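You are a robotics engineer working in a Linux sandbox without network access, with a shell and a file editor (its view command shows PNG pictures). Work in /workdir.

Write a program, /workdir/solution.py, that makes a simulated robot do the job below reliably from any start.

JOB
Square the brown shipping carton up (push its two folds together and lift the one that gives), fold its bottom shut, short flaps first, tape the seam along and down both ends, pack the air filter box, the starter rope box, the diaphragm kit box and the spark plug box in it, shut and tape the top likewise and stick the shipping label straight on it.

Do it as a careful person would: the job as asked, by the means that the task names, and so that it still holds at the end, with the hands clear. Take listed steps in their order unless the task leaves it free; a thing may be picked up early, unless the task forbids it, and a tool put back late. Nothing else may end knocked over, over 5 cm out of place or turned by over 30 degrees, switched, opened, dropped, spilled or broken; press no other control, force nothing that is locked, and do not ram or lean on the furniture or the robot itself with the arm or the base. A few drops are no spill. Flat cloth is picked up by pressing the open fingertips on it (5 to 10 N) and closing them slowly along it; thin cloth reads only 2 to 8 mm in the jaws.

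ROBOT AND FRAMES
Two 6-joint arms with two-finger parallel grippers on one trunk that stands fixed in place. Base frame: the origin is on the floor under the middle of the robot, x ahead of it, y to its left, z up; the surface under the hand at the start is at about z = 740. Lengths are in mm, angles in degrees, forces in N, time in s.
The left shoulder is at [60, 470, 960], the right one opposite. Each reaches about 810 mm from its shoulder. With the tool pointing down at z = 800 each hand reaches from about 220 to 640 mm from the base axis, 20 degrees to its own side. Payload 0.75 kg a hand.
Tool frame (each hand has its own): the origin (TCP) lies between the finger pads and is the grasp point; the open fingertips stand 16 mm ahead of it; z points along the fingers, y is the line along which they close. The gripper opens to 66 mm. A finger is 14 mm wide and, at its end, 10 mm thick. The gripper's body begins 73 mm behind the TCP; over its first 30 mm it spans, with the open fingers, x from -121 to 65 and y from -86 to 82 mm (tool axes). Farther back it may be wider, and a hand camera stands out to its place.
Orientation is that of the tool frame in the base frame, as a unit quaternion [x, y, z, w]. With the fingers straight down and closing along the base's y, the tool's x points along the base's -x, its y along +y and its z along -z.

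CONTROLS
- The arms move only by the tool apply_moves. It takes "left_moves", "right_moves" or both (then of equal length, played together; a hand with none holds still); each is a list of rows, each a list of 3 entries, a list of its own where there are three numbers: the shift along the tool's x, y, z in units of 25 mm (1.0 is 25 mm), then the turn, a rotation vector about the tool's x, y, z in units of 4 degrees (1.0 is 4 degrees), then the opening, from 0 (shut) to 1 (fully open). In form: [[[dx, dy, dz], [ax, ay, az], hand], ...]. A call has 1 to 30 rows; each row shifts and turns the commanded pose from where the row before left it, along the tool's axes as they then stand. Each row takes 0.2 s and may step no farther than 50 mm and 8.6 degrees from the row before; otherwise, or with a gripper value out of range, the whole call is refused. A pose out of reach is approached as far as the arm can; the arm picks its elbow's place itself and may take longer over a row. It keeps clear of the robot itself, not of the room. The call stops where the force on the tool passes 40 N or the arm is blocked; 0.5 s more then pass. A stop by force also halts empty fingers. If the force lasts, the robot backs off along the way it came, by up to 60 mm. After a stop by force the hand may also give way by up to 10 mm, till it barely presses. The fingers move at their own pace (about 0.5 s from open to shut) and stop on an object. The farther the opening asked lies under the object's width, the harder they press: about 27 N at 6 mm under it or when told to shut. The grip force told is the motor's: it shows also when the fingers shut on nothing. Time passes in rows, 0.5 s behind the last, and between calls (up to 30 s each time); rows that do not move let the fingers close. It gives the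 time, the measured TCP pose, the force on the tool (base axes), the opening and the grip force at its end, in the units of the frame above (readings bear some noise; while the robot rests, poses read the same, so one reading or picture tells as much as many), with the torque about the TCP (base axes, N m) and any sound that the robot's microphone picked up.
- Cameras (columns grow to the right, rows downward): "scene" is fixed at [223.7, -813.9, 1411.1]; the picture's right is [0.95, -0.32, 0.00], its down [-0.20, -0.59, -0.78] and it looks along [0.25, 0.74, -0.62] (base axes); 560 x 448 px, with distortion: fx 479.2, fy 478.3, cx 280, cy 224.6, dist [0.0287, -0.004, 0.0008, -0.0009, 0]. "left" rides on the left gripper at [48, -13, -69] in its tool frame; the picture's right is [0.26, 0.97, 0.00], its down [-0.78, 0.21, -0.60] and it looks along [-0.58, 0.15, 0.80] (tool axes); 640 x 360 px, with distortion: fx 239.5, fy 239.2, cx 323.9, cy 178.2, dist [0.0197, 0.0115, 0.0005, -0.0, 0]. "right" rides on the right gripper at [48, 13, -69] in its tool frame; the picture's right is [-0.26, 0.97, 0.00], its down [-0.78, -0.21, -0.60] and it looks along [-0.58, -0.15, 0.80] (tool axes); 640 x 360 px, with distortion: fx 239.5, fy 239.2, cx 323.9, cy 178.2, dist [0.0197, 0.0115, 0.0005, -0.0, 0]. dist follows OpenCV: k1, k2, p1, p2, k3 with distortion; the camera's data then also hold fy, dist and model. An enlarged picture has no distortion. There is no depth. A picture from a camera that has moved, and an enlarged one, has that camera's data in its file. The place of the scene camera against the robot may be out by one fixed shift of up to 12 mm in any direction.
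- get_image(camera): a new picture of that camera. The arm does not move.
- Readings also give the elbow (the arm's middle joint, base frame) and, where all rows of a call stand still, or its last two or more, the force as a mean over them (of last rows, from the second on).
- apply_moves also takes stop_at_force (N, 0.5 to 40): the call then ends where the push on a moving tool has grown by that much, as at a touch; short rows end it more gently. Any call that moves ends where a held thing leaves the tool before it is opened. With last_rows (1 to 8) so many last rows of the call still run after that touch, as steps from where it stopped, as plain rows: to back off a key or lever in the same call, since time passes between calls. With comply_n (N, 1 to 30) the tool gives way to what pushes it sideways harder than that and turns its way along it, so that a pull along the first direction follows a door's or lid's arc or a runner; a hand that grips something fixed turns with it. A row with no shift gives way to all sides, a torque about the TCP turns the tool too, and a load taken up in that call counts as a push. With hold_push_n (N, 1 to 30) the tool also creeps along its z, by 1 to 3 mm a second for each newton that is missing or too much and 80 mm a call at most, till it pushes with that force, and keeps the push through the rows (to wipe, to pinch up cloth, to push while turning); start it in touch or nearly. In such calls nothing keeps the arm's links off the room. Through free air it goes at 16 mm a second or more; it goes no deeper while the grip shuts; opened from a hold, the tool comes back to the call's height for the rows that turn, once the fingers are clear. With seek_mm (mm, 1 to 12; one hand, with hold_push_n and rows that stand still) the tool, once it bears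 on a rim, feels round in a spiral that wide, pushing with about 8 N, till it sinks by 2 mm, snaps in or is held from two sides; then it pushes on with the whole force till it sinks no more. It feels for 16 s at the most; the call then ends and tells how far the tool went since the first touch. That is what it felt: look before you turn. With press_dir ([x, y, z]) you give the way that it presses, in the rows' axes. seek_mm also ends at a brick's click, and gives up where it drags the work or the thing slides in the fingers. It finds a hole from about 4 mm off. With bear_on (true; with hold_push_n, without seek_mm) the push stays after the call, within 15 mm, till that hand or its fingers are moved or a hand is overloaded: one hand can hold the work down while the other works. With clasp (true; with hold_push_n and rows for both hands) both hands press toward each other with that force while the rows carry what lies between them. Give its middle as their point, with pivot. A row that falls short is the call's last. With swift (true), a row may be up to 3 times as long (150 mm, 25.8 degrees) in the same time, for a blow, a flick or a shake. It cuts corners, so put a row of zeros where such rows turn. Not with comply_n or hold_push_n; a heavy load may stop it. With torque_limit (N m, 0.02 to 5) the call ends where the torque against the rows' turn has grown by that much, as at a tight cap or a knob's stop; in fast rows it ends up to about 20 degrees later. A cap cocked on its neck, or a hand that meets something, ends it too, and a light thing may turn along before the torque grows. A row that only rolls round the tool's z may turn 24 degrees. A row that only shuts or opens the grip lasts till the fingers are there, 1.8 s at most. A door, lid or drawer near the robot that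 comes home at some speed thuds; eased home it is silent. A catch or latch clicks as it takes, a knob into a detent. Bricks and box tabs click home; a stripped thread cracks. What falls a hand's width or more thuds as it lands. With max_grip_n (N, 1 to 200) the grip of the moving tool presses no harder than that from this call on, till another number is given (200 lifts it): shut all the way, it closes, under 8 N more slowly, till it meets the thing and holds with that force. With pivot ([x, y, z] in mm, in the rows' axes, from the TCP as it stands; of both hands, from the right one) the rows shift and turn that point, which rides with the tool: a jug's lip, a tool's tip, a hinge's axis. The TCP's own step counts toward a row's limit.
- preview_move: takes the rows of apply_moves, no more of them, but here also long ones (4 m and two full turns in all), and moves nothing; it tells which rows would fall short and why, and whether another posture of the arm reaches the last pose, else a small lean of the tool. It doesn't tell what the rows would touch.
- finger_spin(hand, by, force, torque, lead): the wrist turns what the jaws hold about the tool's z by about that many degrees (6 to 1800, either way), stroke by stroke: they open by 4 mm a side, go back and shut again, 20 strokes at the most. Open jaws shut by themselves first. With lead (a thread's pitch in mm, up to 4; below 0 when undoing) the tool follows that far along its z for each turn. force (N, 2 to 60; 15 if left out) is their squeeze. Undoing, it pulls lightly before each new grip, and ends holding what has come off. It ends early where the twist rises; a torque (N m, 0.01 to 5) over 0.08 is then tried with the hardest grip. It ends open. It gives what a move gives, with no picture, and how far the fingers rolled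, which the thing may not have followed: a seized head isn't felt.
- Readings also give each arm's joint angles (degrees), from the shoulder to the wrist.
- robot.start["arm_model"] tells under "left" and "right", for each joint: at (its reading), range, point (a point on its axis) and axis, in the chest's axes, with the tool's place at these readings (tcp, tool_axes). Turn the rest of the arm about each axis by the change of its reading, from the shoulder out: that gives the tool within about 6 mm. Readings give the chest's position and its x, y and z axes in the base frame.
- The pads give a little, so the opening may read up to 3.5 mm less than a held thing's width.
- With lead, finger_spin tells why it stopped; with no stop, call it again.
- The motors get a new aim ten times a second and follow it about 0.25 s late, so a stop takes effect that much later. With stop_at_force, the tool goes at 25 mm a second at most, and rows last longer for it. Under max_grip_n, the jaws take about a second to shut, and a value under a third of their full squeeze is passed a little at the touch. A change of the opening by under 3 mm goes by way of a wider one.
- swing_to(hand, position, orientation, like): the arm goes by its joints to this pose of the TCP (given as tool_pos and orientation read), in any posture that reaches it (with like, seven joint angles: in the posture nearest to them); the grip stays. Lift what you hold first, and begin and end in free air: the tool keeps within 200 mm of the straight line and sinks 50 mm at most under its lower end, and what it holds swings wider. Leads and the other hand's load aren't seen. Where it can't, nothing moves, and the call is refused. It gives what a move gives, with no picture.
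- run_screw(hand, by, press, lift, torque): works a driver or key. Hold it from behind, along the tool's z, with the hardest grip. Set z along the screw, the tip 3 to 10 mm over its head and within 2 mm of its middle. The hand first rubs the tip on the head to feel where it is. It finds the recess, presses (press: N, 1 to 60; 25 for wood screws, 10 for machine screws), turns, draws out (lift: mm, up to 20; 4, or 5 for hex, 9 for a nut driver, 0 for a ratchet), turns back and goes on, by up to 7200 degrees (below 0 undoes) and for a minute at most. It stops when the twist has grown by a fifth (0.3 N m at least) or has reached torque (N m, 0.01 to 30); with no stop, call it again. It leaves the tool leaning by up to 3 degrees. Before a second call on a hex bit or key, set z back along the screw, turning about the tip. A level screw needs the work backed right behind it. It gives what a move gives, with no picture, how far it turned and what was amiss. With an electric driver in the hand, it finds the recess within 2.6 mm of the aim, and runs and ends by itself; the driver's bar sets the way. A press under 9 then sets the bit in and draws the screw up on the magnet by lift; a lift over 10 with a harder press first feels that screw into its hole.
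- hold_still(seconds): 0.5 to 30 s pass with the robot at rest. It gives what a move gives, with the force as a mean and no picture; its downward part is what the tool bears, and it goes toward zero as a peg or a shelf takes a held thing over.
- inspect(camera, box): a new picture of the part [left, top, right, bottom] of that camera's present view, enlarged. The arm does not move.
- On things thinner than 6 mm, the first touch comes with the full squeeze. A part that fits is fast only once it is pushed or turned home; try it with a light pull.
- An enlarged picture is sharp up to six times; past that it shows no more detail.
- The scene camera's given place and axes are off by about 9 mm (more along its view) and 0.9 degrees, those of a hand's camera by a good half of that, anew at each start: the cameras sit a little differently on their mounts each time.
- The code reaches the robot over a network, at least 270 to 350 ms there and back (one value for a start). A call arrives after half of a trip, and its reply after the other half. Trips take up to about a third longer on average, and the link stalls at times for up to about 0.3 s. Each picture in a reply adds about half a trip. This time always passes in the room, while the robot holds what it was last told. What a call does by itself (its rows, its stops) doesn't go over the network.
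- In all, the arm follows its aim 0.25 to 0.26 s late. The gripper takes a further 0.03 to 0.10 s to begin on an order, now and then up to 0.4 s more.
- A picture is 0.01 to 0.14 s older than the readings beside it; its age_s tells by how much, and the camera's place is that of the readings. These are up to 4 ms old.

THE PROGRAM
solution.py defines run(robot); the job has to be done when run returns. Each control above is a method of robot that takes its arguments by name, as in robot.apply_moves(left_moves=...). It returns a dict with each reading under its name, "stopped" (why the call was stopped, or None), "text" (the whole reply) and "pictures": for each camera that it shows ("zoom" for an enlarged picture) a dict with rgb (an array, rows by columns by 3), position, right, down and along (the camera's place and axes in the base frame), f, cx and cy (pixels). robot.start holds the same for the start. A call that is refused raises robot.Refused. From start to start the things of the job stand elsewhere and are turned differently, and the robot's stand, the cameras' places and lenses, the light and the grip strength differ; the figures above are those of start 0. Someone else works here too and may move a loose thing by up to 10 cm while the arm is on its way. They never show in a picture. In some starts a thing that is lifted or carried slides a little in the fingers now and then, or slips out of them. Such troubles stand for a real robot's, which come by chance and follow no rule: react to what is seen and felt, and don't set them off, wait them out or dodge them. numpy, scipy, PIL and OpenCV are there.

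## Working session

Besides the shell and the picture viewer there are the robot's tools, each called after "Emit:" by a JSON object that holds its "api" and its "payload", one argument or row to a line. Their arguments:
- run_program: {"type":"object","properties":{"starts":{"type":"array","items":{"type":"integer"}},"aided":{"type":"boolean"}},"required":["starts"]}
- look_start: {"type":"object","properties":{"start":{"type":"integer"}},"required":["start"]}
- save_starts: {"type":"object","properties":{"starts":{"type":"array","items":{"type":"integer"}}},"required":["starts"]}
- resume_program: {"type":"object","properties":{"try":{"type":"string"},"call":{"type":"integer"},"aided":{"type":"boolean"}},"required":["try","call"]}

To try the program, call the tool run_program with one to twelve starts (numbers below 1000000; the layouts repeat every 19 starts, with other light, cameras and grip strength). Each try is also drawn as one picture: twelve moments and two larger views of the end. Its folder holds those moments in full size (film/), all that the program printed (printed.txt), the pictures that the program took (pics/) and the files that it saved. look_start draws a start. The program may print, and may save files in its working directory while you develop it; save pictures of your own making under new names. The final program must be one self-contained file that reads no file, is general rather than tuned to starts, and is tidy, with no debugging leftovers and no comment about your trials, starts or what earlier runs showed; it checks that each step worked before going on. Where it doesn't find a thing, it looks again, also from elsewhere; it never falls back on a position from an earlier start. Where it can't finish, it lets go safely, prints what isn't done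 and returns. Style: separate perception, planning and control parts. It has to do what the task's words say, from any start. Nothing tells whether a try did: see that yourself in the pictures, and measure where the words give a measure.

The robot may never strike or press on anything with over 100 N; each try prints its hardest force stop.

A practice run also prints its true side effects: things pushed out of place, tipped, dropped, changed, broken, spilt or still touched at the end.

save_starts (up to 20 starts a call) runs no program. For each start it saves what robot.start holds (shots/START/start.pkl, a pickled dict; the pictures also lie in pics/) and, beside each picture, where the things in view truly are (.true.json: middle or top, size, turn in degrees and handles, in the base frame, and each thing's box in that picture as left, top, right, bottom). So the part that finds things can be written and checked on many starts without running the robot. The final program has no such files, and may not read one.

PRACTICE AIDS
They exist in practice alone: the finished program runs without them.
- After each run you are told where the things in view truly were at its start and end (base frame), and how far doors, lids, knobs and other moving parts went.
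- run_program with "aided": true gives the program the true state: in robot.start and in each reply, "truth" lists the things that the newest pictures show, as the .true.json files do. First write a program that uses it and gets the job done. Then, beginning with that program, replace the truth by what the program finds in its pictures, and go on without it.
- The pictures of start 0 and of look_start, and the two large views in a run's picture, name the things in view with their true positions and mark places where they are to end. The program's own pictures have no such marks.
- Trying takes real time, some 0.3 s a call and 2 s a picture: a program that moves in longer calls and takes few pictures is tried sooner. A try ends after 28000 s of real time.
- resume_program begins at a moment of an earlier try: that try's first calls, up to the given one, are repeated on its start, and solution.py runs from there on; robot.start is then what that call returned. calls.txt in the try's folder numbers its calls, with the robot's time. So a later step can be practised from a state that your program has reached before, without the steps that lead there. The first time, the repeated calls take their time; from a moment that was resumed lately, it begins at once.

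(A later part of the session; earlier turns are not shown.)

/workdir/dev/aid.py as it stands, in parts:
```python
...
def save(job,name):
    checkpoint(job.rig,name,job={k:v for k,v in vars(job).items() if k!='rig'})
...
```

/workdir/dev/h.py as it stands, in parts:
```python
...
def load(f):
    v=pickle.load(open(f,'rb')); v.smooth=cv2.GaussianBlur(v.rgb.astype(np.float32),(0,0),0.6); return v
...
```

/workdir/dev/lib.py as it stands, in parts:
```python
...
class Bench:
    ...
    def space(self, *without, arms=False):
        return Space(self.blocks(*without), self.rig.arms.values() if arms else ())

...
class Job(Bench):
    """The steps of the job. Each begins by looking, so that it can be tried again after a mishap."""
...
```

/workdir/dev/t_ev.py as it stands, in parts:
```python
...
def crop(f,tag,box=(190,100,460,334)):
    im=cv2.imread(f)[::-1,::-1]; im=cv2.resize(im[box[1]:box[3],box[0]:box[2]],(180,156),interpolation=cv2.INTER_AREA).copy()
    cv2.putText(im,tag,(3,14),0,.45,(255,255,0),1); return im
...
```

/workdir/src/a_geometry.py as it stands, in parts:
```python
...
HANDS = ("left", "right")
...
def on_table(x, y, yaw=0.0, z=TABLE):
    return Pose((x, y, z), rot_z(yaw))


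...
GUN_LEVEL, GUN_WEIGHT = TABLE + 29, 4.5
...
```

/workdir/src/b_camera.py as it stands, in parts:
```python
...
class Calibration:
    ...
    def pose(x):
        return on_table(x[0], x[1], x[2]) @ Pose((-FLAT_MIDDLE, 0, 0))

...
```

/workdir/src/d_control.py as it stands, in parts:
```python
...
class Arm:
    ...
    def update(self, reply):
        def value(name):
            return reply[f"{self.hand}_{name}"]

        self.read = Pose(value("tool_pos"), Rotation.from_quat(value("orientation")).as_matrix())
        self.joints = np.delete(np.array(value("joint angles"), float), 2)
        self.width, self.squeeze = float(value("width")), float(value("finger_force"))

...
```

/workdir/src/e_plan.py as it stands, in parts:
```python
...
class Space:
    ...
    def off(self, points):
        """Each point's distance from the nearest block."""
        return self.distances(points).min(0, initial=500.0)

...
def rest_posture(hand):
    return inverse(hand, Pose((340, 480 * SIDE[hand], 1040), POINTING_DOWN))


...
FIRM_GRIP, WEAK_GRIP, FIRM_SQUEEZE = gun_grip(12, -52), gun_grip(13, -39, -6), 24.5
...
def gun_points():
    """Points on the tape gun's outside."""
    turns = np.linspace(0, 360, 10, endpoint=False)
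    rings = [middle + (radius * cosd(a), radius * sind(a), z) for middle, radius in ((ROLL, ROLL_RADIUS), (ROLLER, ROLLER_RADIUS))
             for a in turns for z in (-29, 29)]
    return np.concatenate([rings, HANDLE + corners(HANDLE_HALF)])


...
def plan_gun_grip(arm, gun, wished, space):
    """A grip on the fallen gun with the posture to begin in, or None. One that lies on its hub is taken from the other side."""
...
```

```bash
cd /workdir; tail -5 runs/082_start220/calls.txt | cut -c1-300; sed -n 1,142p src/e_plan.py; grep -n "HANDLE\b\|^ROLL\|GUN_RESTS\|GUN_BLOCKS\|GUN_LEVEL\|GUN_MASS" src/c_things.py | head -30
```

```text
1525 3597.7 s apply_moves
1526 3598.0 s get_image
1527 3601.3 s apply_moves
1528 3601.7 s get_image
1529 3607.4 s apply_moves


# ======================================================================================
# Planning: free space and routes
# ======================================================================================

def tip_at(point, axes):
    """The tool pose whose fingertips' middle is at that point."""
    return Pose(point, axes).advanced(-TIP)


def leaning(way, lean, x):
    """Tool axes that point down and lean by so much toward that level way."""
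    return axes_from(way * sind(lean) - UP * cosd(lean), x=x)


def gripper_points(opening):
    """Points on the gripper's outside, in tool axes, the fingertips' eight first."""
    fingers = np.stack([finger_points(opening, side) for side in (1, -1)], 1).reshape(-1, 3)
    rail = [(x, y, z) for x in (-23, 23) for y in (-84, -42, 0, 42, 84) for z in (-73, -98)]
    cameras = ([(68, y, z) for y in (-30, 0, 30) for z in (-66, -95)] +
               [(x, y, z) for x in (-70, -121) for y in (-22, 22) for z in (-100, -145)])
    return np.concatenate([fingers, rail, cameras])


def arm_balls(hand, q, opening, load=()):
    """Balls that stand for the arm, its gripper and the points (in tool axes) of what it holds."""
    elbow, wrist, tool = arm_points(hand, q)
    points = tool @ np.concatenate([gripper_points(opening), np.reshape(load, (-1, 3))])
    links = np.concatenate([np.linspace(tool @ vec(0, 0, -115), wrist, 4), np.linspace(wrist, elbow, 9)[1:],
                            np.linspace(elbow, shoulder(hand), 8)[1:]])
    return np.concatenate([points, links]), np.r_[np.zeros(len(points)), np.full(len(links), 40.0)]


def trunk_room(arm, q):
    """How far the hand is from where the robot, going by its readings, stops it near its plate and its arms' stands."""
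    points, radii = (part[:-13] for part in arm_balls(arm.hand, q - arm.calibration.joint_zero, FULL_OPENING))
    x, y, z = points.T
    over = np.array([(x - 177, z - 828), (np.hypot(x - 60, np.abs(y) - 470) - 101, z - 906)])
    return (np.linalg.norm(np.maximum(over, 0), axis=1) + np.minimum(over.max(1), 0) - 0.85 * radii).min() - 12


class Space:
    """What the arms must keep clear of: the table, blocks (each a pose and half sizes) and each other."""

    def __init__(self, blocks, arms=()):
        self.middles = np.array([pose.pos for pose, _ in blocks]).reshape(-1, 1, 3)
        self.axes = np.array([pose.rot for pose, _ in blocks]).reshape(-1, 3, 3)
        self.halves = np.array([half for _, half in blocks]).reshape(-1, 1, 3)
        self.arms = {arm.hand: arm_balls(arm.hand, arm.aim, arm.opening, arm.load) for arm in arms}

    def distances(self, points):
        """Each point's distance from each block."""
        over = np.abs((points - self.middles) @ self.axes) - self.halves
        return np.linalg.norm(np.maximum(over, 0), axis=2) + np.minimum(over.max(2), 0)

    def off(self, points):
        """Each point's distance from the nearest block."""
        return self.distances(points).min(0, initial=500.0)

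    def lets_pass(self, before, after, margin):
        """Whether points that have moved keep the margin from each block, or at least what they had of it."""
        return (self.distances(after).min(1) > np.minimum(self.distances(before).min(1) - 2, margin)).all()

    def clearance(self, arm, q, opening=None, table=True):
        """The arm's least distance from anything."""
        points, radii = arm_balls(arm.hand, q, arm.opening if opening is None else opening, arm.load)
        least = (np.minimum(self.off(points), points[:, 2] - TABLE if table else np.inf) - radii).min()
        for hand, (others, other_radii) in self.arms.items():
            if hand != arm.hand:
                least = min(least, (cdist(points, others) - radii[:, None] - other_radii).min() - 25)
        return min(least, trunk_room(arm, q))


def lifted(arm, q, by):
    """The posture with the tool straight over its place, by so much or as far as it goes."""
    for _ in range(int(by // 30)):
        higher = arm.solve(arm.pose_at(q).shifted(30 * UP), q)
        if higher is None or np.abs(higher - q).max() > 20:
            break
        q = higher
    return q


# What is kept clear of before the table has been seen: all that is low, and all that is far.
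UNSEEN = [(Pose((600, 0, TABLE)), vec(400, 900, 85)), (Pose((880, 0, TABLE)), vec(190, 900, 270))]


def rest_posture(hand):
    return inverse(hand, Pose((340, 480 * SIDE[hand], 1040), POINTING_DOWN))


def route(arm, goal, space, margin=30.0, opening=None):
    """A joint track to the goal posture that keeps the margin, or the most of it that its ends allow."""
    def clearance(q):
        return space.clearance(arm, q, opening)

    def track_via(*stations):
        stations = [arm.aim, *stations, goal]
        return [q for a, b in zip(stations, stations[1:]) if np.abs(a - b).max() > 0.01 for q in joint_line(arm.hand, a, b)]

    def candidates():
        rest = rest_posture(arm.hand)
        yield ()
        for first, last in ((60, 60), (0, 120), (120, 0), (120, 120), (210, 210)):
            yield lifted(arm, arm.aim, first), lifted(arm, goal, last)
        for first, last in ((60, 60), (150, 150)):
            yield lifted(arm, arm.aim, first), rest, lifted(arm, goal, last)
        for first, last in ((60, 60), (150, 150), (240, 150)):
            ends = lifted(arm, arm.aim, first), lifted(arm, goal, last)
            yield ends[0], *(np.r_[rest[:3], end[3:]] for end in ends), ends[1]
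        dice = np.random.default_rng(0)
        for spread in np.linspace(8, 45, 70):
            ends = lifted(arm, arm.aim, dice.choice((0, 60, 150))), lifted(arm, goal, dice.choice((0, 60, 150)))
            middle = np.mean(ends, axis=0) + spread * (dice.normal(size=6) * (0.6, 0.6, 0.6, 1, 1, 1) - (0, 0.7, 0, 0, 0, 0))
            if joint_room(middle) > 6 and middle[2] > 60 and arm_points(arm.hand, middle)[1][0] > 170:
                yield ends[0], middle, ends[1]

    ends = [(arm.pose_at(q), clearance(q)) for q in (arm.aim, goal)]

    def shortfall(q, before):
        if q[SHOULDER] < before[SHOULDER] and arm.strain(before) > MOST_STRAIN:
            return margin
        tool = arm.pose_at(q)
        return min(margin, *(room - 3 + 0.2 * np.dot(tool.gap(end), (1, 2)) for end, room in ends)) - clearance(q)

    best, least = None, 0.6 * margin
    for stations in candidates():
        track, worst = track_via(*stations) or [goal], 0.0
        for before, q in zip([arm.aim] + track, track):
            worst = max(worst, shortfall(q, before))
            if worst >= least:
                break
        if worst < least:
            best, least = track, worst
        if least <= 0:
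            break
    return best


# ======================================================================================
# Planning: where to look from
158:    return HANDLE + handle, ROLL + hub
164:    spine = HANDLE + np.linspace(-1, 1, 12)[:, None] * (55, 0, 0)
165:    for _, place in patches(view, "red", GUN_LEVEL + 27, 66, None if near is None else near @ ROLL):
166:        poses = [on_table(*place[:2], yaw, GUN_LEVEL) @ Pose(-ROLL) for yaw in range(-180, 180, 4)]
170:        fits.append(Fit([(view, red)], lambda values: [on_table(*values, GUN_LEVEL) @ part for part in reds],
173:    return fit and on_table(*fit.values, GUN_LEVEL)
197:        anchors = [rest @ HANDLE, rest @ hub.mean(0)]
208:    rest, place = max(map(likeliest, GUN_RESTS), key=lambda pair: overlap(*pair))
273:    places = [view.on_level(pixels_of(blob).mean(0), GUN_LEVEL)[0] for blob in blobs(view.masks["red"], 150)]
```

```bash
cd /workdir; grep -n "def postures" -A22 src/*.py | cut -d- -f3- | cut -c1-140; grep -n "def solve" -A22 src/d_control.py | cut -c1-140;  grep -n "def trace" -A18 src/d_control.py | cut -c1-140; grep -n "def track_room" -A5 src/e_plan.py; grep -n "def strain" -A8 src/d_control.py; sed -n 592,690p src/e_plan.py; sed -n 263,301p src/f_job.py; ls dev/*.py | tr '\n' ' '; ls runs/*/ck_s*.pkl | wc -l
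```

```text
src/a_geometry.py:189:def postures(hand, pose):
    """Both sets of joint angles (wrist flipped or not) that give the pose, whatever the ranges."""
    s = -SIDE[hand]
    wrist = pose.pos - WRIST_TO_TCP * pose.rot[:, 2] - shoulder(hand)
    out, upper = np.hypot(wrist[0], wrist[1]), np.hypot(ELBOW_OFFSET, UPPER_ARM)
    cos_bend = (wrist @ wrist - upper ** 2 - FOREARM ** 2) / (2 * upper * FOREARM)
    if abs(cos_bend) > 1:
        return []
    bend, lead = np.degrees(np.arccos(cos_bend)), bearing((UPPER_ARM, ELBOW_OFFSET))
    q1, q3 = bearing(wrist), bend + lead
    q2 = bearing((wrist[2], out)) - bearing((upper + FOREARM * cos_bend, FOREARM * sind(bend))) - lead
    m = (rot_z(q1) @ rot_y(q2 + q3)).T @ pose.rot
    q5 = np.degrees(np.arccos(np.clip(m[2, 2], -1, 1)))
    return [vec(s * q1, q2, q3, s * bearing(k * m[:, 2]), k * q5, s * bearing((-k * m[2, 0], k * m[2, 1])))
            for k in (1, -1)]


def joint_room(q):
    """How far the joints are from the ends of their ranges; a nearly straight arm counts as an end."""
    return min(np.minimum(q - JOINT_RANGE[:, 0], JOINT_RANGE[:, 1] - q).min(), q[2] - 20)


def inverse(hand, pose, near=UPRIGHT_WRIST, room=0.0):
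67:    def solve(self, pose, near=None, room=1.5):
68-        """True joint angles for a true pose, or None."""
69-        near = self.aim if near is None else near
70-        found = [q for q in postures(self.hand, pose.shifted(-self.calibration.base_shift))
71-                 if joint_room(q - self.calibration.joint_zero) >= room]
72-        return min(found, key=lambda q: np.abs(q - near)[3:].sum(), default=None)
73-
74-    def trace(self, path, near=None, room=1.5, partly=False):
75-        """Joint angles along a path of poses. Where a pose is out of reach or the wrist would flip,
76-        it gives None, or with partly it stays at the last pose that it reaches."""
77-        track = [self.aim if near is None else near]
78-        for pose in path:
79-            q = self.solve(pose, track[-1], room)
80-            if q is None or np.abs(q - track[-1]).max() > 70:
81-                return (track + track[-1:] * len(path))[1:len(path) + 1] if partly else None
82-            track.append(q)
83-        return track[1:]
84-
85-    def burden(self, q):
86-        """For each joint, the arm's own overhang (m) and the torque that a held thing asks."""
87-        elbow, wrist, tool = arm_points(self.hand, q)
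88-        overhang = sum(joint_torques(self.hand, q, point, weight * UP) * (np.arange(6) < count)
89-                       for point, weight, count in ((elbow, 0.8, 2), (wrist, 1.0, 3), (tool.pos, 0.7, 6)))
74:    def trace(self, path, near=None, room=1.5, partly=False):
75-        """Joint angles along a path of poses. Where a pose is out of reach or the wrist would flip,
76-        it gives None, or with partly it stays at the last pose that it reaches."""
77-        track = [self.aim if near is None else near]
78-        for pose in path:
79-            q = self.solve(pose, track[-1], room)
80-            if q is None or np.abs(q - track[-1]).max() > 70:
81-                return (track + track[-1:] * len(path))[1:len(path) + 1] if partly else None
82-            track.append(q)
83-        return track[1:]
84-
85-    def burden(self, q):
86-        """For each joint, the arm's own overhang (m) and the torque that a held thing asks."""
87-        elbow, wrist, tool = arm_points(self.hand, q)
88-        overhang = sum(joint_torques(self.hand, q, point, weight * UP) * (np.arange(6) < count)
89-                       for point, weight, count in ((elbow, 0.8, 2), (wrist, 1.0, 3), (tool.pos, 0.7, 6)))
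90-        middle, weight = self.weight or (np.zeros(3), 0.0)
91-        return overhang, joint_torques(self.hand, q, tool @ middle, weight * UP)
92-
334:def track_room(track):
335-    """How far a joint track keeps from the ends of the ranges and from a straight wrist."""
336-    bend = np.array([q[4] for q in track])
337-    return min(2 * min(map(joint_room, track)), (bend * np.sign(bend[0])).min())
338-
339-
93:    def strain(self, q):
94-        """The torque that the shoulder bears, as a part of the most that it can lift."""
95-        overhang, held = self.burden(q)
96-        return -(ARM_WEIGHT * overhang[SHOULDER] + held[SHOULDER]) / SHOULDER_TORQUE
97-
98-    def order_for(self, q, last):
99-        """The pose to order so that the joints, with their sag and friction, go from last to q."""
100-        self.lean = np.where(np.abs(q - last) > 0.1, np.sign(q - last), self.lean)
101-        self.aim = q
def box_opening(half):
    return min(FULL_OPENING, 2 * half[1] + 26)


def box_grips(arm, box, space, leans=UPRIGHT):
    """The grips across a box (its pose and half sizes) that the arm has, in the box's axes, each with its posture over it.

    A grip leans along the box, and an upright one is shifted toward the hand's back.
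    """
    pose, half = box
    for lean, turned in itertools.product(leans, (0, 180)):
        grip = tip_at(rot_z(turned) @ vec(GRIP_SHIFT * sind(90 + 3 * lean), 0, half[2] - GRIP_DEPTH),
                      rot_z(turned) @ rot_y(lean) @ POINTING_DOWN)
        path = [(pose @ grip).advanced(by) for by in (-75, -35, 0)] + [(pose @ grip).shifted(55 * UP)]
        start = arm.solve(path[0], UPRIGHT_WRIST, 6)
        track = start is not None and arm.trace(path, start, room=6)
        if track and min(q[ELBOW] for q in track) > 38 and track_room(track) > 12:
            if min(space.clearance(arm, q, box_opening(half), table=False) for q in track) > 1:
                yield grip, track[0]


def packing_blocks():
    """The carton as it will stand for packing."""
    flaps = {(wall, BOTTOM): 90.0 for wall in WALLS} | {(wall, TOP): -35.0 for wall in ("front", "back")}
    return Carton.resting(*PACKING_SPOT, 0, flaps).panels().values()


def plan_parking(arm, half, grip, table, free, space, later):
    """The nearest pose on the free cells where the arm can put the box that it holds so, and later take it upright."""
    places = table.PLACES[free & grown(free, -1)]
    places = places[(np.linalg.norm(places - shoulder(arm.hand), axis=1) < 620) & (places[:, 0] > 275)]
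    for place in sorted(places, key=lambda place: place[0] + 0.7 * place[1]):
        for yaw in (90, -90, 0, 180, 45, -45, 135, -135):
            pose = on_table(*place[:2], yaw, TABLE + half[2])
            if table.all_in(free, footprint(pose, half)) and space.off(footprint(pose, half)).min() > 26:
                track = [arm.solve((pose @ grip).shifted(height * UP), UPRIGHT_WRIST, 8) for height in (0, 60)]
                if all(q is not None and q[WRIST] > 12 and space.clearance(arm, q, box_opening(half), table=False) > 5
                       for q in track):
                    if any(q[ELBOW] > 48 for _, q in box_grips(arm, (pose, half), later)):
                        return pose
    return None


def off_shoulder(hand, point):
    return np.linalg.norm((point - shoulder(hand))[:2])


def dragging(hand, box, way, shift, lean, steady=1.4):
    """The shut hand reaches out and presses on the box's top, so many of its heights behind its edge that it does not tip."""
    pose, half = box
    ahead, back = (np.min((half[:2] - inset) / (np.abs(way @ pose.rot[:, :2]) + 1e-6)) for inset in (0, 9))
    point = pose.pos + half[2] * UP + (shift - np.clip(2 * steady * half[2] - ahead, -back, back)) * way
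    out = unit((point - shoulder(hand)) * (1, 1, 0))
    return tip_at(point, leaning(out, lean, -out))


def shoving(hand, box, way, shift, lean):
    """The shut hand reaches out and has the side of its fingers behind the box."""
    pose, half = box
    behind, out = np.abs(way @ pose.rot) @ half + (6 if shift else 24), rot_z(90 * SIDE[hand]) @ way
    point = vec(*pose.pos[:2], TABLE + 13) + (shift - behind) * way + 16 * out
    return tip_at(point, leaning(out, max(lean, 40), -out) @ rot_z(20 * SIDE[hand]))


def plan_stroke(arm, touching, reach, box, space):
    """The first and last pose with which a hand that touches a far box so best brings it nearer, and its shift; or None."""
    pose, half = box
    rim = footprint(Pose((*pose.pos[:2], TABLE + 4), pose.rot), half)

    def room(tool):
        least = 9.0
        for height in (0, 40, 10, 20):
            q = arm.solve(tool.shifted(height * UP), UPRIGHT_WRIST, 3)
            if q is None or q[ELBOW] < 34 or q[WRIST] < 10 or off_shoulder(arm.hand, tool @ (TIP * UP)) > reach:
                return 0.0
            least = min(least, space.clearance(arm, q, 0))
        return least

    def tool_for(way, shift):
        return max((touching(arm.hand, box, way, shift, lean) for lean in (25, 33, 40, 45, 49, 53)), key=room)

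    def remoteness(shift):
        """A place counts as worse where neither hand gets behind the box."""
        left, right = (off_shoulder(hand, pose.pos + shift) for hand in HANDS)
        return max(left, 520) + 0.15 * np.linalg.norm(shift) + 2 * max(0, min(left, right + 10) - DRAG_REACH)

    best, least = None, remoteness(np.zeros(3)) - 10
    for way in (rot_z(turn) @ X for turn in range(70, 211, 7)):
        start = tool_for(way, 0)
        for length in range(15, 241, 15):
            end, shift = tool_for(way, length), length * way
            tightest = min(map(room, (start, end, start.toward(end, 0.5))))
            if tightest < 3 or (pose.pos + shift)[1] > 330 or not space.lets_pass(rim, rim + shift, 8):
                break
            if remoteness(shift) + 5 * (9 - tightest) < least:
                best, least = (start, end, shift), remoteness(shift) + 5 * (9 - tightest)
    return best


    def drag_box(self, hand, start, end, way):
        """Draws a box along with a fingertip on its top."""
        rig, press = self.rig, -DRAG_FORCE * UP
        rig.move(**{hand: [start, (start, press), (start, press + 2 * way), (end, press + 4 * way)]}, step=8, partly=True)
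        for pull in (6, 8, 10):
            if (end.pos - rig.arms[hand].pose.pos) @ way < 8:
                break
            rig.move(**{hand: [(end, press + (pull - 1) * way), (end, press + pull * way)]}, partly=True)
        rig.move(**{hand: [(end, press + 2 * way), (end, press), end, end.shifted(40 * UP)]}, step=8, partly=True)

    def shove_box(self, hand, start, end, way):
        """Shoves a box along with the side of the fingers."""
        self.rig.move(**{hand: [start, end, end.shifted(-12 * way), end.shifted(45 * UP - 12 * way)]}, step=7, partly=True)

    def fetch_box(self, name, rather_shove):
        """Gets a box that is too far for a grip nearer to the left arm, if need be with the flat carton giving way."""
        rig = self.rig
        self.see_box(name)
        pose, half = self.boxes[name]
        means = [("left", dragging, DRAG_REACH + 14, self.drag_box), ("right", dragging, DRAG_REACH, self.drag_box)]
        means.insert(0 if rather_shove else 2, ("right", shoving, SHOVE_REACH, self.shove_box))
        stretches = [(hand, functools.partial(dragging, steady=steady), FULL_REACH, self.drag_box) for steady in (1.4, 1.0, 0.5)
                     for hand in HANDS]
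        for without, (hand, touching, reach, stroke) in (way for these in (means, stretches)
                                                         for way in itertools.product(((), ("flat",)), these)):
            plan = plan_stroke(rig.arms[hand], touching, reach, (pose, half), self.space(name, *without))
            if plan:
                break
        start, end, shift = planned(plan, f"get at the {name}")
        self.rest(*(other for other in HANDS if other != hand))
        self.go(hand, start.shifted(45 * UP), 0)
        rig.move(**{hand: [start.shifted(10 * UP)]})
        rig.settle(hand)
        self.boxes[name] = pose.shifted(shift / 2), half
        self.tumbled.add(name)
        stroke(hand, start, end, unit(shift))
        self.rest("right")
        self.see_box(name)

dev/aid.py dev/cal.py dev/coll.py dev/dbg3.py dev/dbg4.py dev/dry.py dev/dry2.py dev/dry3.py dev/dry_all.py dev/exp_pack.py dev/flaps.py dev/full.py dev/gen_poses.py dev/h.py dev/kin.py dev/lay.py dev/lib.py dev/plot.py dev/rob.py dev/t.py dev/t1.py dev/t10.py dev/t11.py dev/t12.py dev/t13.py dev/t14.py dev/t15.py dev/t16.py dev/t17.py dev/t18.py dev/t19.py dev/t2.py dev/t20.py dev/t21.py dev/t3.py dev/t4.py dev/t5.py dev/t6.py dev/t7.py dev/t8.py dev/t9.py dev/t_al.py dev/t_b.py dev/t_box.py dev/t_c.py dev/t_e.py dev/t_ev.py dev/t_g.py dev/t_h.py dev/t_h2.py dev/t_h3.py dev/t_h4.py dev/t_hold.py dev/t_k.py dev/t_k2.py dev/t_lab.py dev/t_lab2.py dev/t_lab3.py dev/t_map.py dev/t_p.py dev/t_pp.py dev/t_ps.py dev/t_s.py dev/t_seal.py dev/t_sq.py dev/t_steep.py dev/t_t.py dev/t_tape.py dev/t_tape2.py dev/t_tr.py dev/t_tr2.py dev/t_tr3.py dev/t_trunk.py dev/t_turn.py dev/t_turn2.py dev/t_turn3.py dev/t_v.py dev/t_w.py dev/t_win.py dev/t_x.py dev/tapelog.py dev/vis.py dev/x_grip.py 380
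```

```bash
cd /workdir; cat shots/220/pics/000_scene.json | tr -d '\n ' | cut -c1-600; echo; python3 - <<'E'
import json
for c in ('scene','right'):
    d=json.load(open(f'/workdir/shots/220/pics/000_{c}.true.json'))
    for t in (d if isinstance(d,list) else d.get('things',d)):
        s=json.dumps(t)
        if 'flap' not in s and 'wall' not in s: print(c,s[:260])
E
grep -n "HANDLE\b\|^ROLL\|GUN_RESTS\|GUN_BLOCKS\|GUN_LEVEL\|GUN_MASS" src/a_geometry.py src/b_camera.py | head; grep -n "^HANDLE\|^ROLL\|^GUN_" -A1 dev/lib.py | cut -c1-170; sed -n 153,215p src/c_things.py; sed -n 1,40p dev/dry_all.py; ls runs/*start11/ck_s*.pkl runs/*start30/ck_s*.pkl runs/*start106/ck_s*.pkl 2>/dev/null | tail
```

```text
{"position":[203.0,-475.6,1439.9],"right":[0.9112,-0.4121,0.0],"down":[-0.2749,-0.6079,-0.7449],"along":[0.307,0.6787,-0.6672],"f":509.9,"cx":280.0,"cy":224.6,"fy":508.9,"dist":[0.0287,-0.004,0.0008,-0.0009,0],"model":"radial","age_s":0.116}

scene {"name": "brown shipping carton", "centre": [455.0, 105.0, 742.0], "size": [220.0, 101.0, 4.0], "yaw": -90.0, "tilt": 0, "foot_top_z": [740.0, 743.0]}
scene {"name": "air filter box", "centre": [335.0, 287.0, 757.0], "size": [84.0, 56.0, 34.0], "yaw": -143.0, "tilt": 0, "foot_top_z": [740.0, 774.0], "box": [148, 205, 195, 248]}
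scene {"name": "brown shipping carton inside", "top": [410.0, 105.0, 818.0], "size": [208.0, 138.0], "yaw": -90.0}
scene {"name": "starter rope box", "centre": [623.0, 320.0, 755.0], "size": [66.0, 54.0, 30.0], "yaw": -5.0, "tilt": 0, "foot_top_z": [740.0, 770.0], "box": [282, 166, 319, 196]}
scene {"name": "diaphragm kit box", "centre": [668.0, 229.0, 751.0], "size": [72.0, 48.0, 22.0], "yaw": 139.0, "tilt": 0, "foot_top_z": [740.0, 762.0], "box": [318, 188, 357, 216]}
scene {"name": "spark plug box", "centre": [524.0, 281.0, 753.0], "size": [88.0, 26.0, 26.0], "yaw": 153.0, "tilt": 0, "foot_top_z": [740.0, 766.0], "box": [243, 194, 286, 213]}
scene {"name": "shipping label", "centre": [655.0, -120.0, 815.0], "size": [76.0, 114.0, 0.0], "yaw": -90.0, "tilt": 0, "foot_top_z": [814.0, 816.0], "box": [398, 276, 489, 335]}
right {"name": "brown shipping carton", "centre": [455.0, 105.0, 742.0], "size": [220.0, 101.0, 4.0], "yaw": -90.0, "tilt": 0, "foot_top_z": [740.0, 743.0]}
right {"name": "air filter box", "centre": [335.0, 287.0, 757.0], "size": [84.0, 56.0, 34.0], "yaw": -143.0, "tilt": 0, "foot_top_z": [740.0, 774.0], "box": [538, -19, 649, 63]}
right {"name": "brown shipping carton inside", "top": [410.0, 105.0, 818.0], "size": [208.0, 138.0], "yaw": -90.0}
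right {"name": "starter rope box", "centre": [623.0, 320.0, 755.0], "size": [66.0, 54.0, 30.0], "yaw": -5.0, "tilt": 0, "foot_top_z": [740.0, 770.0]}
right {"name": "diaphragm kit box", "centre": [668.0, 229.0, 751.0], "size": [72.0, 48.0, 22.0], "yaw": 139.0, "tilt": 0, "foot_top_z": [740.0, 762.0]}
right {"name": "spark plug box", "centre": [524.0, 281.0, 753.0], "size": [88.0, 26.0, 26.0], "yaw": 153.0, "tilt": 0, "foot_top_z": [740.0, 766.0], "box": [546, 117, 568, 124]}
right {"name": "shipping label", "centre": [655.0, -120.0, 815.0], "size": [76.0, 114.0, 0.0], "yaw": -90.0, "tilt": 0, "foot_top_z": [814.0, 816.0], "box": [314, 234, 361, 274]}
src/a_geometry.py:359:GUN_LEVEL, GUN_WEIGHT = TABLE + 29, 4.5
src/a_geometry.py:360:GUN_MASS_CENTRE, ROLL, ROLL_RADIUS, ROLLER, ROLLER_RADIUS = vec(30, 0, 0), vec(35.5, 8.5, 0), 55.0, vec(141.5, -51, 0), 12.0
src/a_geometry.py:361:HANDLE, HANDLE_HALF, HUB_RADIUS = vec(-88.5, -17, 0), vec(65, 11, 15), 37.0
src/a_geometry.py:362:GUN_BLOCKS = ([(Pose(HANDLE), HANDLE_HALF), (Pose((110, -38, 0)), vec(44, 25, 29))] +
src/a_geometry.py:365:GUN_RESTS = [Pose(29 * UP), Pose(29 * UP, rot_x(180)),
359:GUN_LEVEL, GUN_WEIGHT = TABLE + 29, 4.5
360:GUN_MASS_CENTRE, ROLL, ROLL_RADIUS, ROLLER, ROLLER_RADIUS = vec(30, 0, 0), vec(35.5, 8.5, 0), 55.0, vec(141.5, -51, 0), 12.0
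361:HANDLE, HANDLE_HALF, HUB_RADIUS = vec(-88.5, -17, 0), vec(65, 11, 15), 37.0
362:GUN_BLOCKS = ([(Pose(HANDLE), HANDLE_HALF), (Pose((110, -38, 0)), vec(44, 25, 29))] +
363-              [(Pose(ROLL, rot_z(turn)), vec(52, 22, 29)) for turn in range(0, 180, 45)])
--
365:GUN_RESTS = [Pose(29 * UP), Pose(29 * UP, rot_x(180)),
366-             *(Pose(height * UP, rot_x(90) @ rot_z(turn)) for height, turn in ((87.5, -130), (46, 7), (50, 159)))]
--
1758:ROLLER_SIDE, ROLLER_LID, TAPE_LEG = END + ROLLER_RADIUS, LID + ROLLER_RADIUS, 48.0
1759-STRIP_START = LID - TAPE_LEG + 5
--
2239:GUN_WIDTH, PRY, MOST_PRY, LEAST_SLIP = 2 * HANDLE_HALF[1] + 2, 0.6, 2.0, 14.0
2240-
def gun_reds():
    """The gun's red parts: the rounded handle and the face of the hub."""
    handle = [(x * (HANDLE_HALF[0] - inset), y * width, z * height) for x, y, z in corners(np.ones(3))
              for inset, width, height in ((4, 11, 10), (4, 6, 15), (0, 7, 11))]
    hub = [(HUB_RADIUS * cosd(a), HUB_RADIUS * sind(a), 27) for a in range(0, 360, 15)]
    return HANDLE + handle, ROLL + hub


def find_gun(view, near=None):
    """The pose of the tape gun as it lies with its roll up, or None."""
    red, reds, fits = view.masks["red"], gun_reds(), []
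    spine = HANDLE + np.linspace(-1, 1, 12)[:, None] * (55, 0, 0)
    for _, place in patches(view, "red", GUN_LEVEL + 27, 66, None if near is None else near @ ROLL):
        poses = [on_table(*place[:2], yaw, GUN_LEVEL) @ Pose(-ROLL) for yaw in range(-180, 180, 4)]
        covered = [(at_pixels(red, pixels) & view.shows(pixels)).mean()
                   for pixels in (view.project(pose @ spine) for pose in poses)]
        start = poses[np.argmax(np.convolve(covered, (1, 2, 3, 2, 1), "same"))]
        fits.append(Fit([(view, red)], lambda values: [on_table(*values, GUN_LEVEL) @ part for part in reds],
                        (*start.pos[:2], start.yaw), (30, 30, 20), (16, 8, 5), 3))
    fit = best_fit(fits, seen=0.55)
    return fit and on_table(*fit.values, GUN_LEVEL)


def find_fallen_gun(views, near):
    """The pose of the tape gun near that point, in any way that it can come to rest; or None."""
    (handle, hub), cover = gun_reds(), []
    roll = ROLL + [(ROLL_RADIUS * cosd(a), ROLL_RADIUS * sind(a), z) for a in range(0, 360, 30) for z in (-24, 24)]
    for view in views:
        red, hidden = view.masks["red"], view.masks["robot"]
        cover.append([worth[2::4, 2::4] for worth in (np.select((red, hidden), (2.0, 0.0), -2.0),
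                                                      np.select((red, view.masks["table"], view.masks["carton"]),
                                                                (-1.0, -2.0, 0.5)))])

    def reds(gun, view):
        return [gun @ handle, gun @ hub] if (view.pose.pos - gun @ hub[0]) @ gun.rot[:, 2] > 20 else [gun @ handle]

    def overlap(rest, place):
        gun, total = on_table(*place) @ rest, 0.0
        for view, (red_worth, roll_worth) in zip(views, cover):
            red = silhouette(view, reds(gun, view), 4)
            total += red_worth[red].sum() + roll_worth[silhouette(view, [gun @ roll], 4) & ~red].sum()
        return total

    def likeliest(rest):
        anchors = [rest @ HANDLE, rest @ hub.mean(0)]
        places = [np.r_[(view.on_level(middle, TABLE + anchor[2])[0] - rot_z(yaw) @ anchor)[:2], yaw]
                  for view in views for middle in [pixels_of(blob).mean(0) for blob in blobs(view.masks["red"], 120)[:3]]
                  for anchor in anchors for yaw in range(0, 360, 15)]
        place = max((place for place in places if np.hypot(*(place - near)[:2]) < 400), key=functools.partial(overlap, rest),
                    default=near)
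        for size in (16, 8, 8, 4):
            place = max((place + size * vec(*step) for step in itertools.product((-1, 0, 1), (-1, 0, 1), (-0.5, 0, 0.5))),
                        key=functools.partial(overlap, rest))
        return rest, place

    rest, place = max(map(likeliest, GUN_RESTS), key=lambda pair: overlap(*pair))
    count = min(len(reds(on_table(*place) @ rest, view)) for view in views)
    fit = best_fit([Fit([(view, view.masks["red"]) for view in views],
                        lambda values: [on_table(*values) @ rest @ part for part in (handle, hub)[:count]],
                        place, (15, 15, 10), (10, 6, 4), 3)], seen=0.35, met=0.6)
    return fit and on_table(*fit.values) @ rest


"""kinematic dry run of the whole job on true layouts: python3 dry_all.py LAST k..."""
import sys,traceback
from h import *
from lay import things
import lib
src=open('dry.py').read(); exec(src[src.index('class Mock'):src.index('run,name=')])
STIFFNESS[:]=1e6
lib.find_label=lambda *a,**k:None; lib.gone_from=lambda *a:False; lib.box_in_carton=lambda *a:True
Rig.look=lambda s,h:True
class Dry(Job):
    def calibrate_arms(s):
        T=s.T; c=T.get('carton',dict(centre=[430,10],yaw=-90)); s.rest(*HANDS); flat=on_table(*c['centre'][:2],c['yaw'])
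        s.search('f',lambda v:1,[vec(400,-70,TABLE)],('right',),420)
        for h in ('right','left'):
            for q in calibration_postures(s.rig.arms[h],flat@(FLAT_MIDDLE,0,5)): s.go(h,q)
            s.rest(h)
        s.flat=flat
    def survey(s):
        T=s.T; o=[s.look_at('left',t,370,62) for t in [vec(330,450,TABLE),vec(480,320,TABLE),vec(600,80,TABLE)]]; s.rest('left')
        o+=[s.look_at('right',t,370,55) for t in [vec(620,-200,TABLE),s.flat.pos+(70,-400,0)]]; s.rest('right')
        if not all(o): s.o.append(str(o))
        t=T['shipping label']; s.label=on_table(*t['centre'][:2],t['yaw'],LABEL_LEVEL)
        t=T.get('red tape gun',dict(centre=[s.flat.pos[0]+44,s.flat.pos[1]-401],yaw=10)); s.gun=on_table(*t['centre'][:2],t['yaw'],GUN_LEVEL)
        s.boxes={n:(on_table(*T[n]['centre'][:2],T[n]['yaw'],TABLE+BOXES[n][2]),BOXES[n]) for n in BOXES}
        s.table=TableMap([]); P=s.table.PLACES; s.bare=(P[...,0]>min(290,s.flat.pos[0]-120))&(P[...,0]<s.flat.pos[0]+250)&(P[...,1]<s.label.pos[1]+740)
        fx=max(s.flat.pos[0]+265,max(b[0].pos[0] for b in s.boxes.values())+40); s.board=[(Pose((fx+b+100,s.label.pos[1]+335,TABLE)),vec(100,250,H)) for b,H in((0,60),(25,130),(60,280))]
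    def see_box(s,n,view=None):
        if not view: s.search(n,lambda v:1,[s.boxes[n][0].pos],('left',),260)
    def see_flat(s): s.search('flat',lambda v:1,[s.flat@(FLAT_MIDDLE,0,0)],('right','left'),380)
    def gun_slip(s): return 0
    def choose_grip(s): s.taping_grip=(FIRM_GRIP,WEAK_GRIP)[int(os.environ.get("G",0))]
    def tape_seam(s,bare):
        super().tape_seam(bare); s.bare_={'left end'} if len(bare)==3 and s.taping_grip is WEAK_GRIP else set()
    def start_strip(s,t,k): s.o.append(f'tilt{t}/{k}'); return super().start_strip(t,k)
    def turn_round(s):
        super().turn_round()
    def see_carton(s,hands=HANDS):
        o=[s.look_at(h,s.carton.pose.pos,370,50,0) for h in hands]
        if not all(o): s.o.append(f'noview{o}')
        if s.carton.roll!=-90: s.carton.corner=90.
runs/079_start106/ck_s13.pkl
runs/079_start106/ck_s14.pkl
runs/079_start106/ck_s2.pkl
runs/079_start106/ck_s3.pkl
runs/079_start106/ck_s4.pkl
runs/079_start106/ck_s5.pkl
runs/079_start106/ck_s6.pkl
runs/079_start106/ck_s7.pkl
runs/079_start106/ck_s8.pkl
runs/079_start106/ck_s9.pkl
```

```bash
cd /workdir; sed -n 40,70p dev/dry_all.py; sed -n 1,30p dev/dry.py | cut -c1-220; cat dev/h.py | cut -c1-200 | head -40; cat dev/t_map.py | head -30 | cut -c1-200; python3 -c "
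from PIL import Image
im=Image.open('/workdir/runs/082_start220/film.png').convert('RGB')
a=im.crop((940,780,1280,940)).resize((1360,640),Image.LANCZOS); b=im.crop((35,400,285,600)).resize((500,400),Image.LANCZOS); c=im.crop((355,400,605,600)).resize((500,400),Image.LANCZOS)
s=Image.new('RGB',(1360,1040)); s.paste(a,(0,0)); s.paste(b,(0,640)); s.paste(c,(510,640)); s.save('/workdir/v/a.png')"
```

```text
        if s.carton.roll!=-90: s.carton.corner=90.
        if s.carton.roll!=-90 and s.carton.pose.yaw>0: s.carton=s.carton.reversed()
        return [1,1]
    def see_gun(s): s.search('gun',lambda v:1,[s.gun.pos],('right',),270)
    def search(s,what,find,*a):
        super().search(what,lambda v:1,*a); return s.label
    def holds(s,*a): return True
    def press_folds(s,f,*st,**k): super().press_folds(f,*st,**k); return -.5*st[-1][0]
    def bare_stretches(s):
        lib.lacks_tape=lambda v,*a:(len(v)>1 and a[-1] is all and s.o.append('noclose'))
        return super().bare_stretches() or s.bare_
    def check_label(s): s.see_carton(); s.search('l',0,[s.carton.pose.pos+LID*UP],HANDS,280)
    def fetch_box(s,n,rather_shove):
        p=s.boxes[n][0].pos; super().fetch_box(n,rather_shove); P,H=s.boxes[n]; s.boxes[n]=(P.shifted(P.pos-p),H); s.o.append(f'{s.how} {n[:3]}{p[:2].astype(int)}{s.boxes[n][0].pos[:2].astype(int)}')
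    def drag_box(s,h,a,b,w): super().drag_box(h,a,b,w); s.how='drag'+h[0]; s.mv=(a,b,w)
    def shove_box(s,h,a,b,w): super().shove_box(h,a,b,w); s.how='shove'; s.mv=(a,b,w)
    def put_box_down(s,*a):
        n=s.box_in_hand[0]; super().put_box_down(*a); s.o.append(n[:3])
    def slide_flat(s,p): s.o.append(f'slide{(p.pos-s.flat.pos)[:2].astype(int)}'); super().slide_flat(p)
    def carry(s,*a):
        r=super().carry(*a)
        if not r: s.o.append(f'nocarry{a}')
        return r
class Rb: pass
_play=Rig.play
def play(rig,tracks,*a,**k):
    names=[f.name for f in traceback.extract_stack() if hasattr(Job,f.name) and f.name not in('go','search','rest','look_at')]; who=(names or ['-'])[-1]
    if job.table and 'go' not in [f.name for f in traceback.extract_stack()]:
        B={'board':job.board,'gun':job.gun_blocks(),'feeder':[(job.label@Pose(FEEDER),FEEDER_HALF),(job.label,LABEL_HALF)],'box':list(job.boxes.values())}
        for n,b in B.items():
            if not b or (n,who) in(('gun','lift_gun'),('gun','put_gun_down'),('feeder','peel_label'),('box','take_box'),('box','put_box_down'),("box","drag_box"),("box","shove_box"),("box","fetch_box")): continue
"""kinematic dry run: python3 dry.py RUNDIR CKNAME"""
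import sys,os,runpy,collections
from h import *
import h
class Mock:
    class Refused(Exception): pass
    def __init__(s,rig,t,truth):
        s.cmd={k:rig.arms[k].ordered for k in HANDS}; s.q={k:rig.arms[k].joints for k in HANDS}; s.w={k:rig.arms[k].width for k in HANDS}; s.t=t
        s.pic=pickle.load(open('/workdir/shots/14/start.pkl','rb'))['pictures']; s.truth=list(truth.values()); s.start=s.reply()
        for k in HANDS: s.start[k+'_tool_pos']=rig.arms[k].read.pos.tolist()
    def reply(s):
        r=dict(t=round(s.t,1),stopped=None,text='heard: rip',truth=s.truth)
        for k in HANDS:
            q=inverse(k,s.cmd[k],s.q[k],-1); assert q is not None,(k,s.cmd[k].pos); s.q[k]=q
            elbow,wrist,tool=arm_points(k,q)
            q=q-SAG*sum(joint_torques(k,q,p,w*UP)*(np.arange(6)<c) for p,w,c in((elbow,.8,2),(wrist,1,3),(tool.pos,.7,6))); p=forward(k,q)
            r.update({k+'_tool_pos':p.pos.round(1).tolist(),k+'_orientation':Rotation.from_matrix(p.rot).as_quat(),k+'_joint angles':np.insert(q,2,0),k+'_contact_force':[0,0,0],k+'_moment':[0,0,0],k+'_width':s.w[k],k+'_f
        return r
    def apply_moves(s,**kw):
        for k in HANDS:
            for d,a,g in kw.get(k+'_moves',[]): s.cmd[k]=s.cmd[k]@Pose(np.array(d)*25,rot_of(np.array(a)*4)); s.w[k]=g*66; s.reply()
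        s.t+=.8+.2*max(len(kw.get(k+'_moves',[])) for k in HANDS); return s.reply()
    def swing_to(s,hand,position,orientation,like): s.cmd[hand]=Pose(position,Rotation.from_quat(orientation).as_matrix()); s.q[hand]=np.delete(like,2); s.t+=1.5; return s.reply()
    def hold_still(s,seconds): s.t+=seconds; return s.reply()
    def preview_move(s,**kw): return dict(text='')
    def get_image(s,camera): return dict(pictures={camera:s.pic[camera]},truth=s.truth)
    def inspect(s,camera,box): return s.get_image(camera)
run,name=sys.argv[1:3]; d=pickle.load(open(f'/workdir/runs/{run}/ck_{name}.pkl','rb'))
w='/tmp/dry/000_'+run.split('_')[1]; os.makedirs(w,exist_ok=True); os.chdir(w); h.DRY=True; STIFFNESS[:]=1e6
m=Mock(d['rig'],d['t'],d['truth']); runpy.run_path('/workdir/solution.py')['run'](m); print('dry ok, t',round(m.t-d['t']),'call',d['n'])
"""development harness"""
import pickle,os,sys,time,glob
import numpy as np
np.set_printoptions(precision=1,suppress=True,linewidth=200)
import lib
from lib import *
DRY=False
_take,_init=Rig.take,Rig.__init__
def _t(s,r): s.reply=r; return _take(s,r)
def _i(s,rb): _init(s,rb); s.reply=rb.start
Rig.take,Rig.__init__=_t,_i
Rig.wait=lambda s,sec: s.take(s.robot.hold_still(seconds=sec))
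class Counted:
    def __init__(s,robot,n=0):
        s._r=robot; s.heard=[]; s.n=n; s.start=robot.start; s.Refused=robot.Refused; s.truth={}; s._t(robot.start); s.log=open('log.txt','a')
    def _t(s,r):
        for t in r.get('truth',[]) or []: s.truth[t['name'].replace('brown shipping carton ','').replace('brown shipping ','')]=t
        s.fresh={t['name'].replace('brown shipping carton ','').replace('brown shipping ','') for t in r.get('truth',[]) or []}
    def __getattr__(s,k):
        f=getattr(s._r,k)
        def g(**kw):
            s.n+=1
            try: r=f(**kw)
            except s.Refused as e:
                s.log.write(f"#{s.n} {k} REFUSED {e} {str(kw)[:300]}\n"); s.log.flush(); print('REFUSED',s.n,k,str(e)[:200]); raise
            s._t(r)
            if 'left_tool_pos' in r:
                o={a:b for a,b in kw.items() if not a.endswith('_moves')}
                s.log.write(f"#{s.n} {k} {o} rows={[len(kw[a]) for a in kw if a.endswith('_moves')]} t={r['t']} L{r['left_tool_pos']} F{r['left_contact_force']} w{r['left_width']} R{r['right_tool_pos'
                extra=[l for l in r['text'].split('\n') if not l.startswith(('left_','right_','chest','t:','truth')) and l.strip() and 'joints allow' not in l]
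                if any('out of reach' in l for l in extra): print('SHORT',s.n,[l for l in extra if 'out of reach' in l][0][-110:])
                s.heard+=[f'{s.n}:'+l[7:] for l in extra if l.startswith('heard')]
                if extra: s.log.write('   '+' | '.join(extra)[:600]+'\n')
            else: s.log.write(f"#{s.n} {k} {kw}\n")
            s.log.flush()
            return r
        return g
def checkpoint(rig,name,**state):
    rig.wait(0.5); rb=rig.robot; rig.robot=None; rep=rig.reply; rig.reply=None
    pickle.dump(dict(rig=rig,n=rb.n,t=rep['t'],state=state,truth=rb.truth),open(f'ck_{name}.pkl','wb')); rig.robot=rb; rig.reply=rep
import sys
from h import *
ims=[]
for r in sys.argv[1:]:
    j=pickle.load(open(f'../runs/{r}/ck_s2.pkl','rb'))['state']['job']; T=j['table']
    im=np.zeros((*T.bare.shape,3),np.uint8); im[T.white]=200; im[T.bare]=(0,90,0); im[j['bare']]+=np.uint8((0,50,0))*(im[j['bare']][:,1:2]<200)
    if j['board']: im[T.covered_by(j['board'][:1],0)]//=2; im[T.covered_by(j['board'][:1],0),0]+=100
    im[T.covered_by([(j['flat']@FLAT_BLOCK[0],FLAT_BLOCK[1])],0)]=(100,150,200); im[T.covered_by(list(j['boxes'].values()),0)]=(0,0,255)
    im=cv2.resize(im[::-1,::-1],None,fx=5,fy=5,interpolation=cv2.INTER_NEAREST)
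    for x in range(200,820,100): im[int((815-x)/2)]=im[int((815-x)/2)]//2+60
    for y in range(-200,700,100): im[:,int((695-y)/2)]=im[:,int((695-y)/2)]//2+(60 if y else 120)
    cv2.putText(im,r,(5,15),0,.5,(0,255,255),1); ims.append(im); print(r,[(p.pos.round(),h) for p,h in j['board'][:1]])
sheet(ims,3)
```

View /workdir/v/a.png

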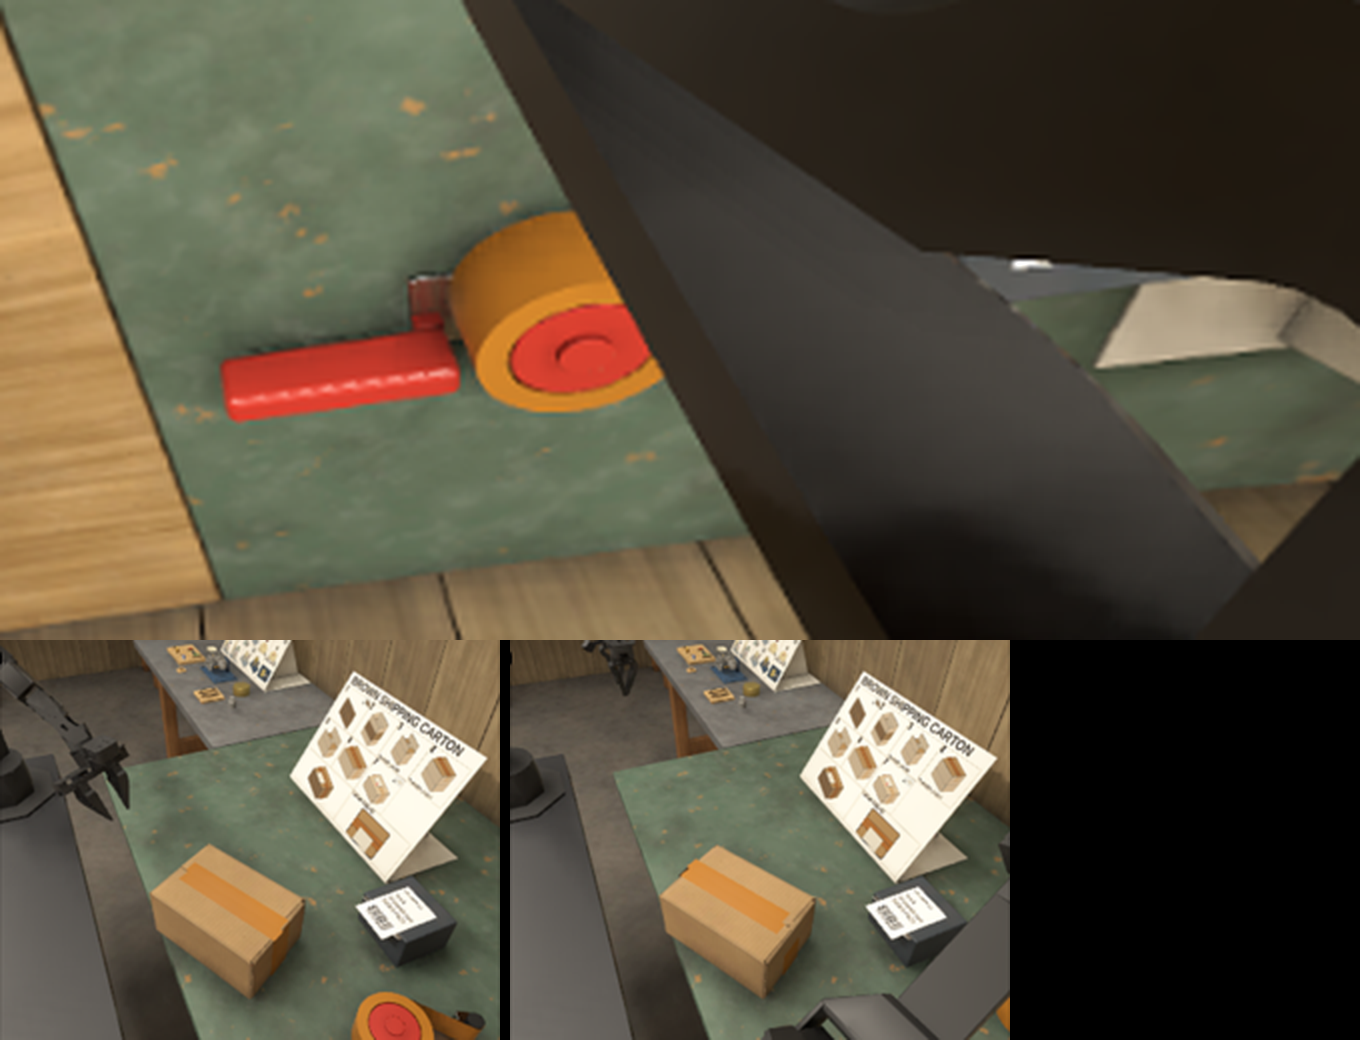

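```bash
cd /workdir; uniq -c runs/082_start217/printed.txt | cut -c1-170; cp -r src dev/src_bak_13; grep -n "^class Pose" -A8 src/a_geometry.py; cat > dev/t_cov.py <<'E'
import sys,time
from h import *
d=pickle.load(open('../runs/079_start106/ck_s13.pkl','rb')); rig=d['rig']; j=d['state']['job']
job=Job(rig); job.__dict__.update({k:v for k,v in j.items() if k!='rig'}); job.rig=rig
for h_ in HANDS: rig.arms[h_].aim=rest_posture(h_)
print('home',job.gun_home.pos,job.gun_home.yaw,'label',job.label.pos,'carton',job.carton.pose.pos)
arm=rig.right; t=time.time()
for x in range(820,299,-65):
    row=''
    for y in range(-230,-680,-110):
        cell=''
        for yaw in range(0,360,45):
            job.gun=on_table(x,y,yaw,GUN_LEVEL)
            if job.space('gun').off(job.gun@gun_points()).min()<0: cell+=' '; continue
            g=plan_gun_grip(arm,job.gun,WEAK_GRIP,job.space(arms=True))
            if g: cell+='+'
            elif hasattr(lib,'plan_gun_drag') and plan_gun_drag(arm,job.gun,job.gun_home,job.space('gun',arms=True)): cell+='d'
            else: cell+='.'
        row+=cell+' | '
    print(x,row)
print(time.time()-t)
E
cd dev; python3 t_cov.py
```

```text
      1 Mishap: stopped in row 16 (right hand): the held thing left the tool; the commanded pose is now the measured one.
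      6 Mishap: there is no way to stand the tape gun up.
      1 Mishap: the carton was not found.
      1 Done: the carton is packed, taped and labelled.
95:class Pose:
96-    """A place and three axes (the columns of rot)."""
97-
98-    def __init__(self, pos=(0, 0, 0), rot=np.eye(3)):
99-        self.pos, self.rot = np.array(pos, float), np.array(rot, float)
100-
101-    def __matmul__(self, other):
102-        if isinstance(other, Pose):
103-            return Pose(self.pos + self.rot @ other.pos, self.rot @ other.rot)
home [ 497.5 -296.2  769. ] 10.297991716175622 label [ 654.  -119.8  815. ] carton [391.3 100.3 792.5]
820 .... ..  | +....... | +....... | +....... | ........ | 
755 +    .   | ++...... | +......+ | +......+ | +......+ | 
690     .. . | ++.....+ | ++.....+ | ++.....+ | +......+ | 
625    .. .+ | ++..++++ | ++++.+++ | ++.+.+++ | ++....++ | 
560 +  ++ ++ | ++++++++ | ++++.+++ | ++++.+++ | ++++++++ | 
495 + ++++++ | ++++++++ | ++++.+++ | ++++++++ | ++++++++ | 
430 ++++++++ | ++++++++ | ++++.+++ | ++++++++ | ++++++++ | 
365 +++++.++ | ++++++++ | ++++.+++ | ++++++++ | ++++++++ | 
300 +++++.++ | ++++++++ | ++++++++ | ++++++++ | ++++++++ | 
2.0452756881713867
```

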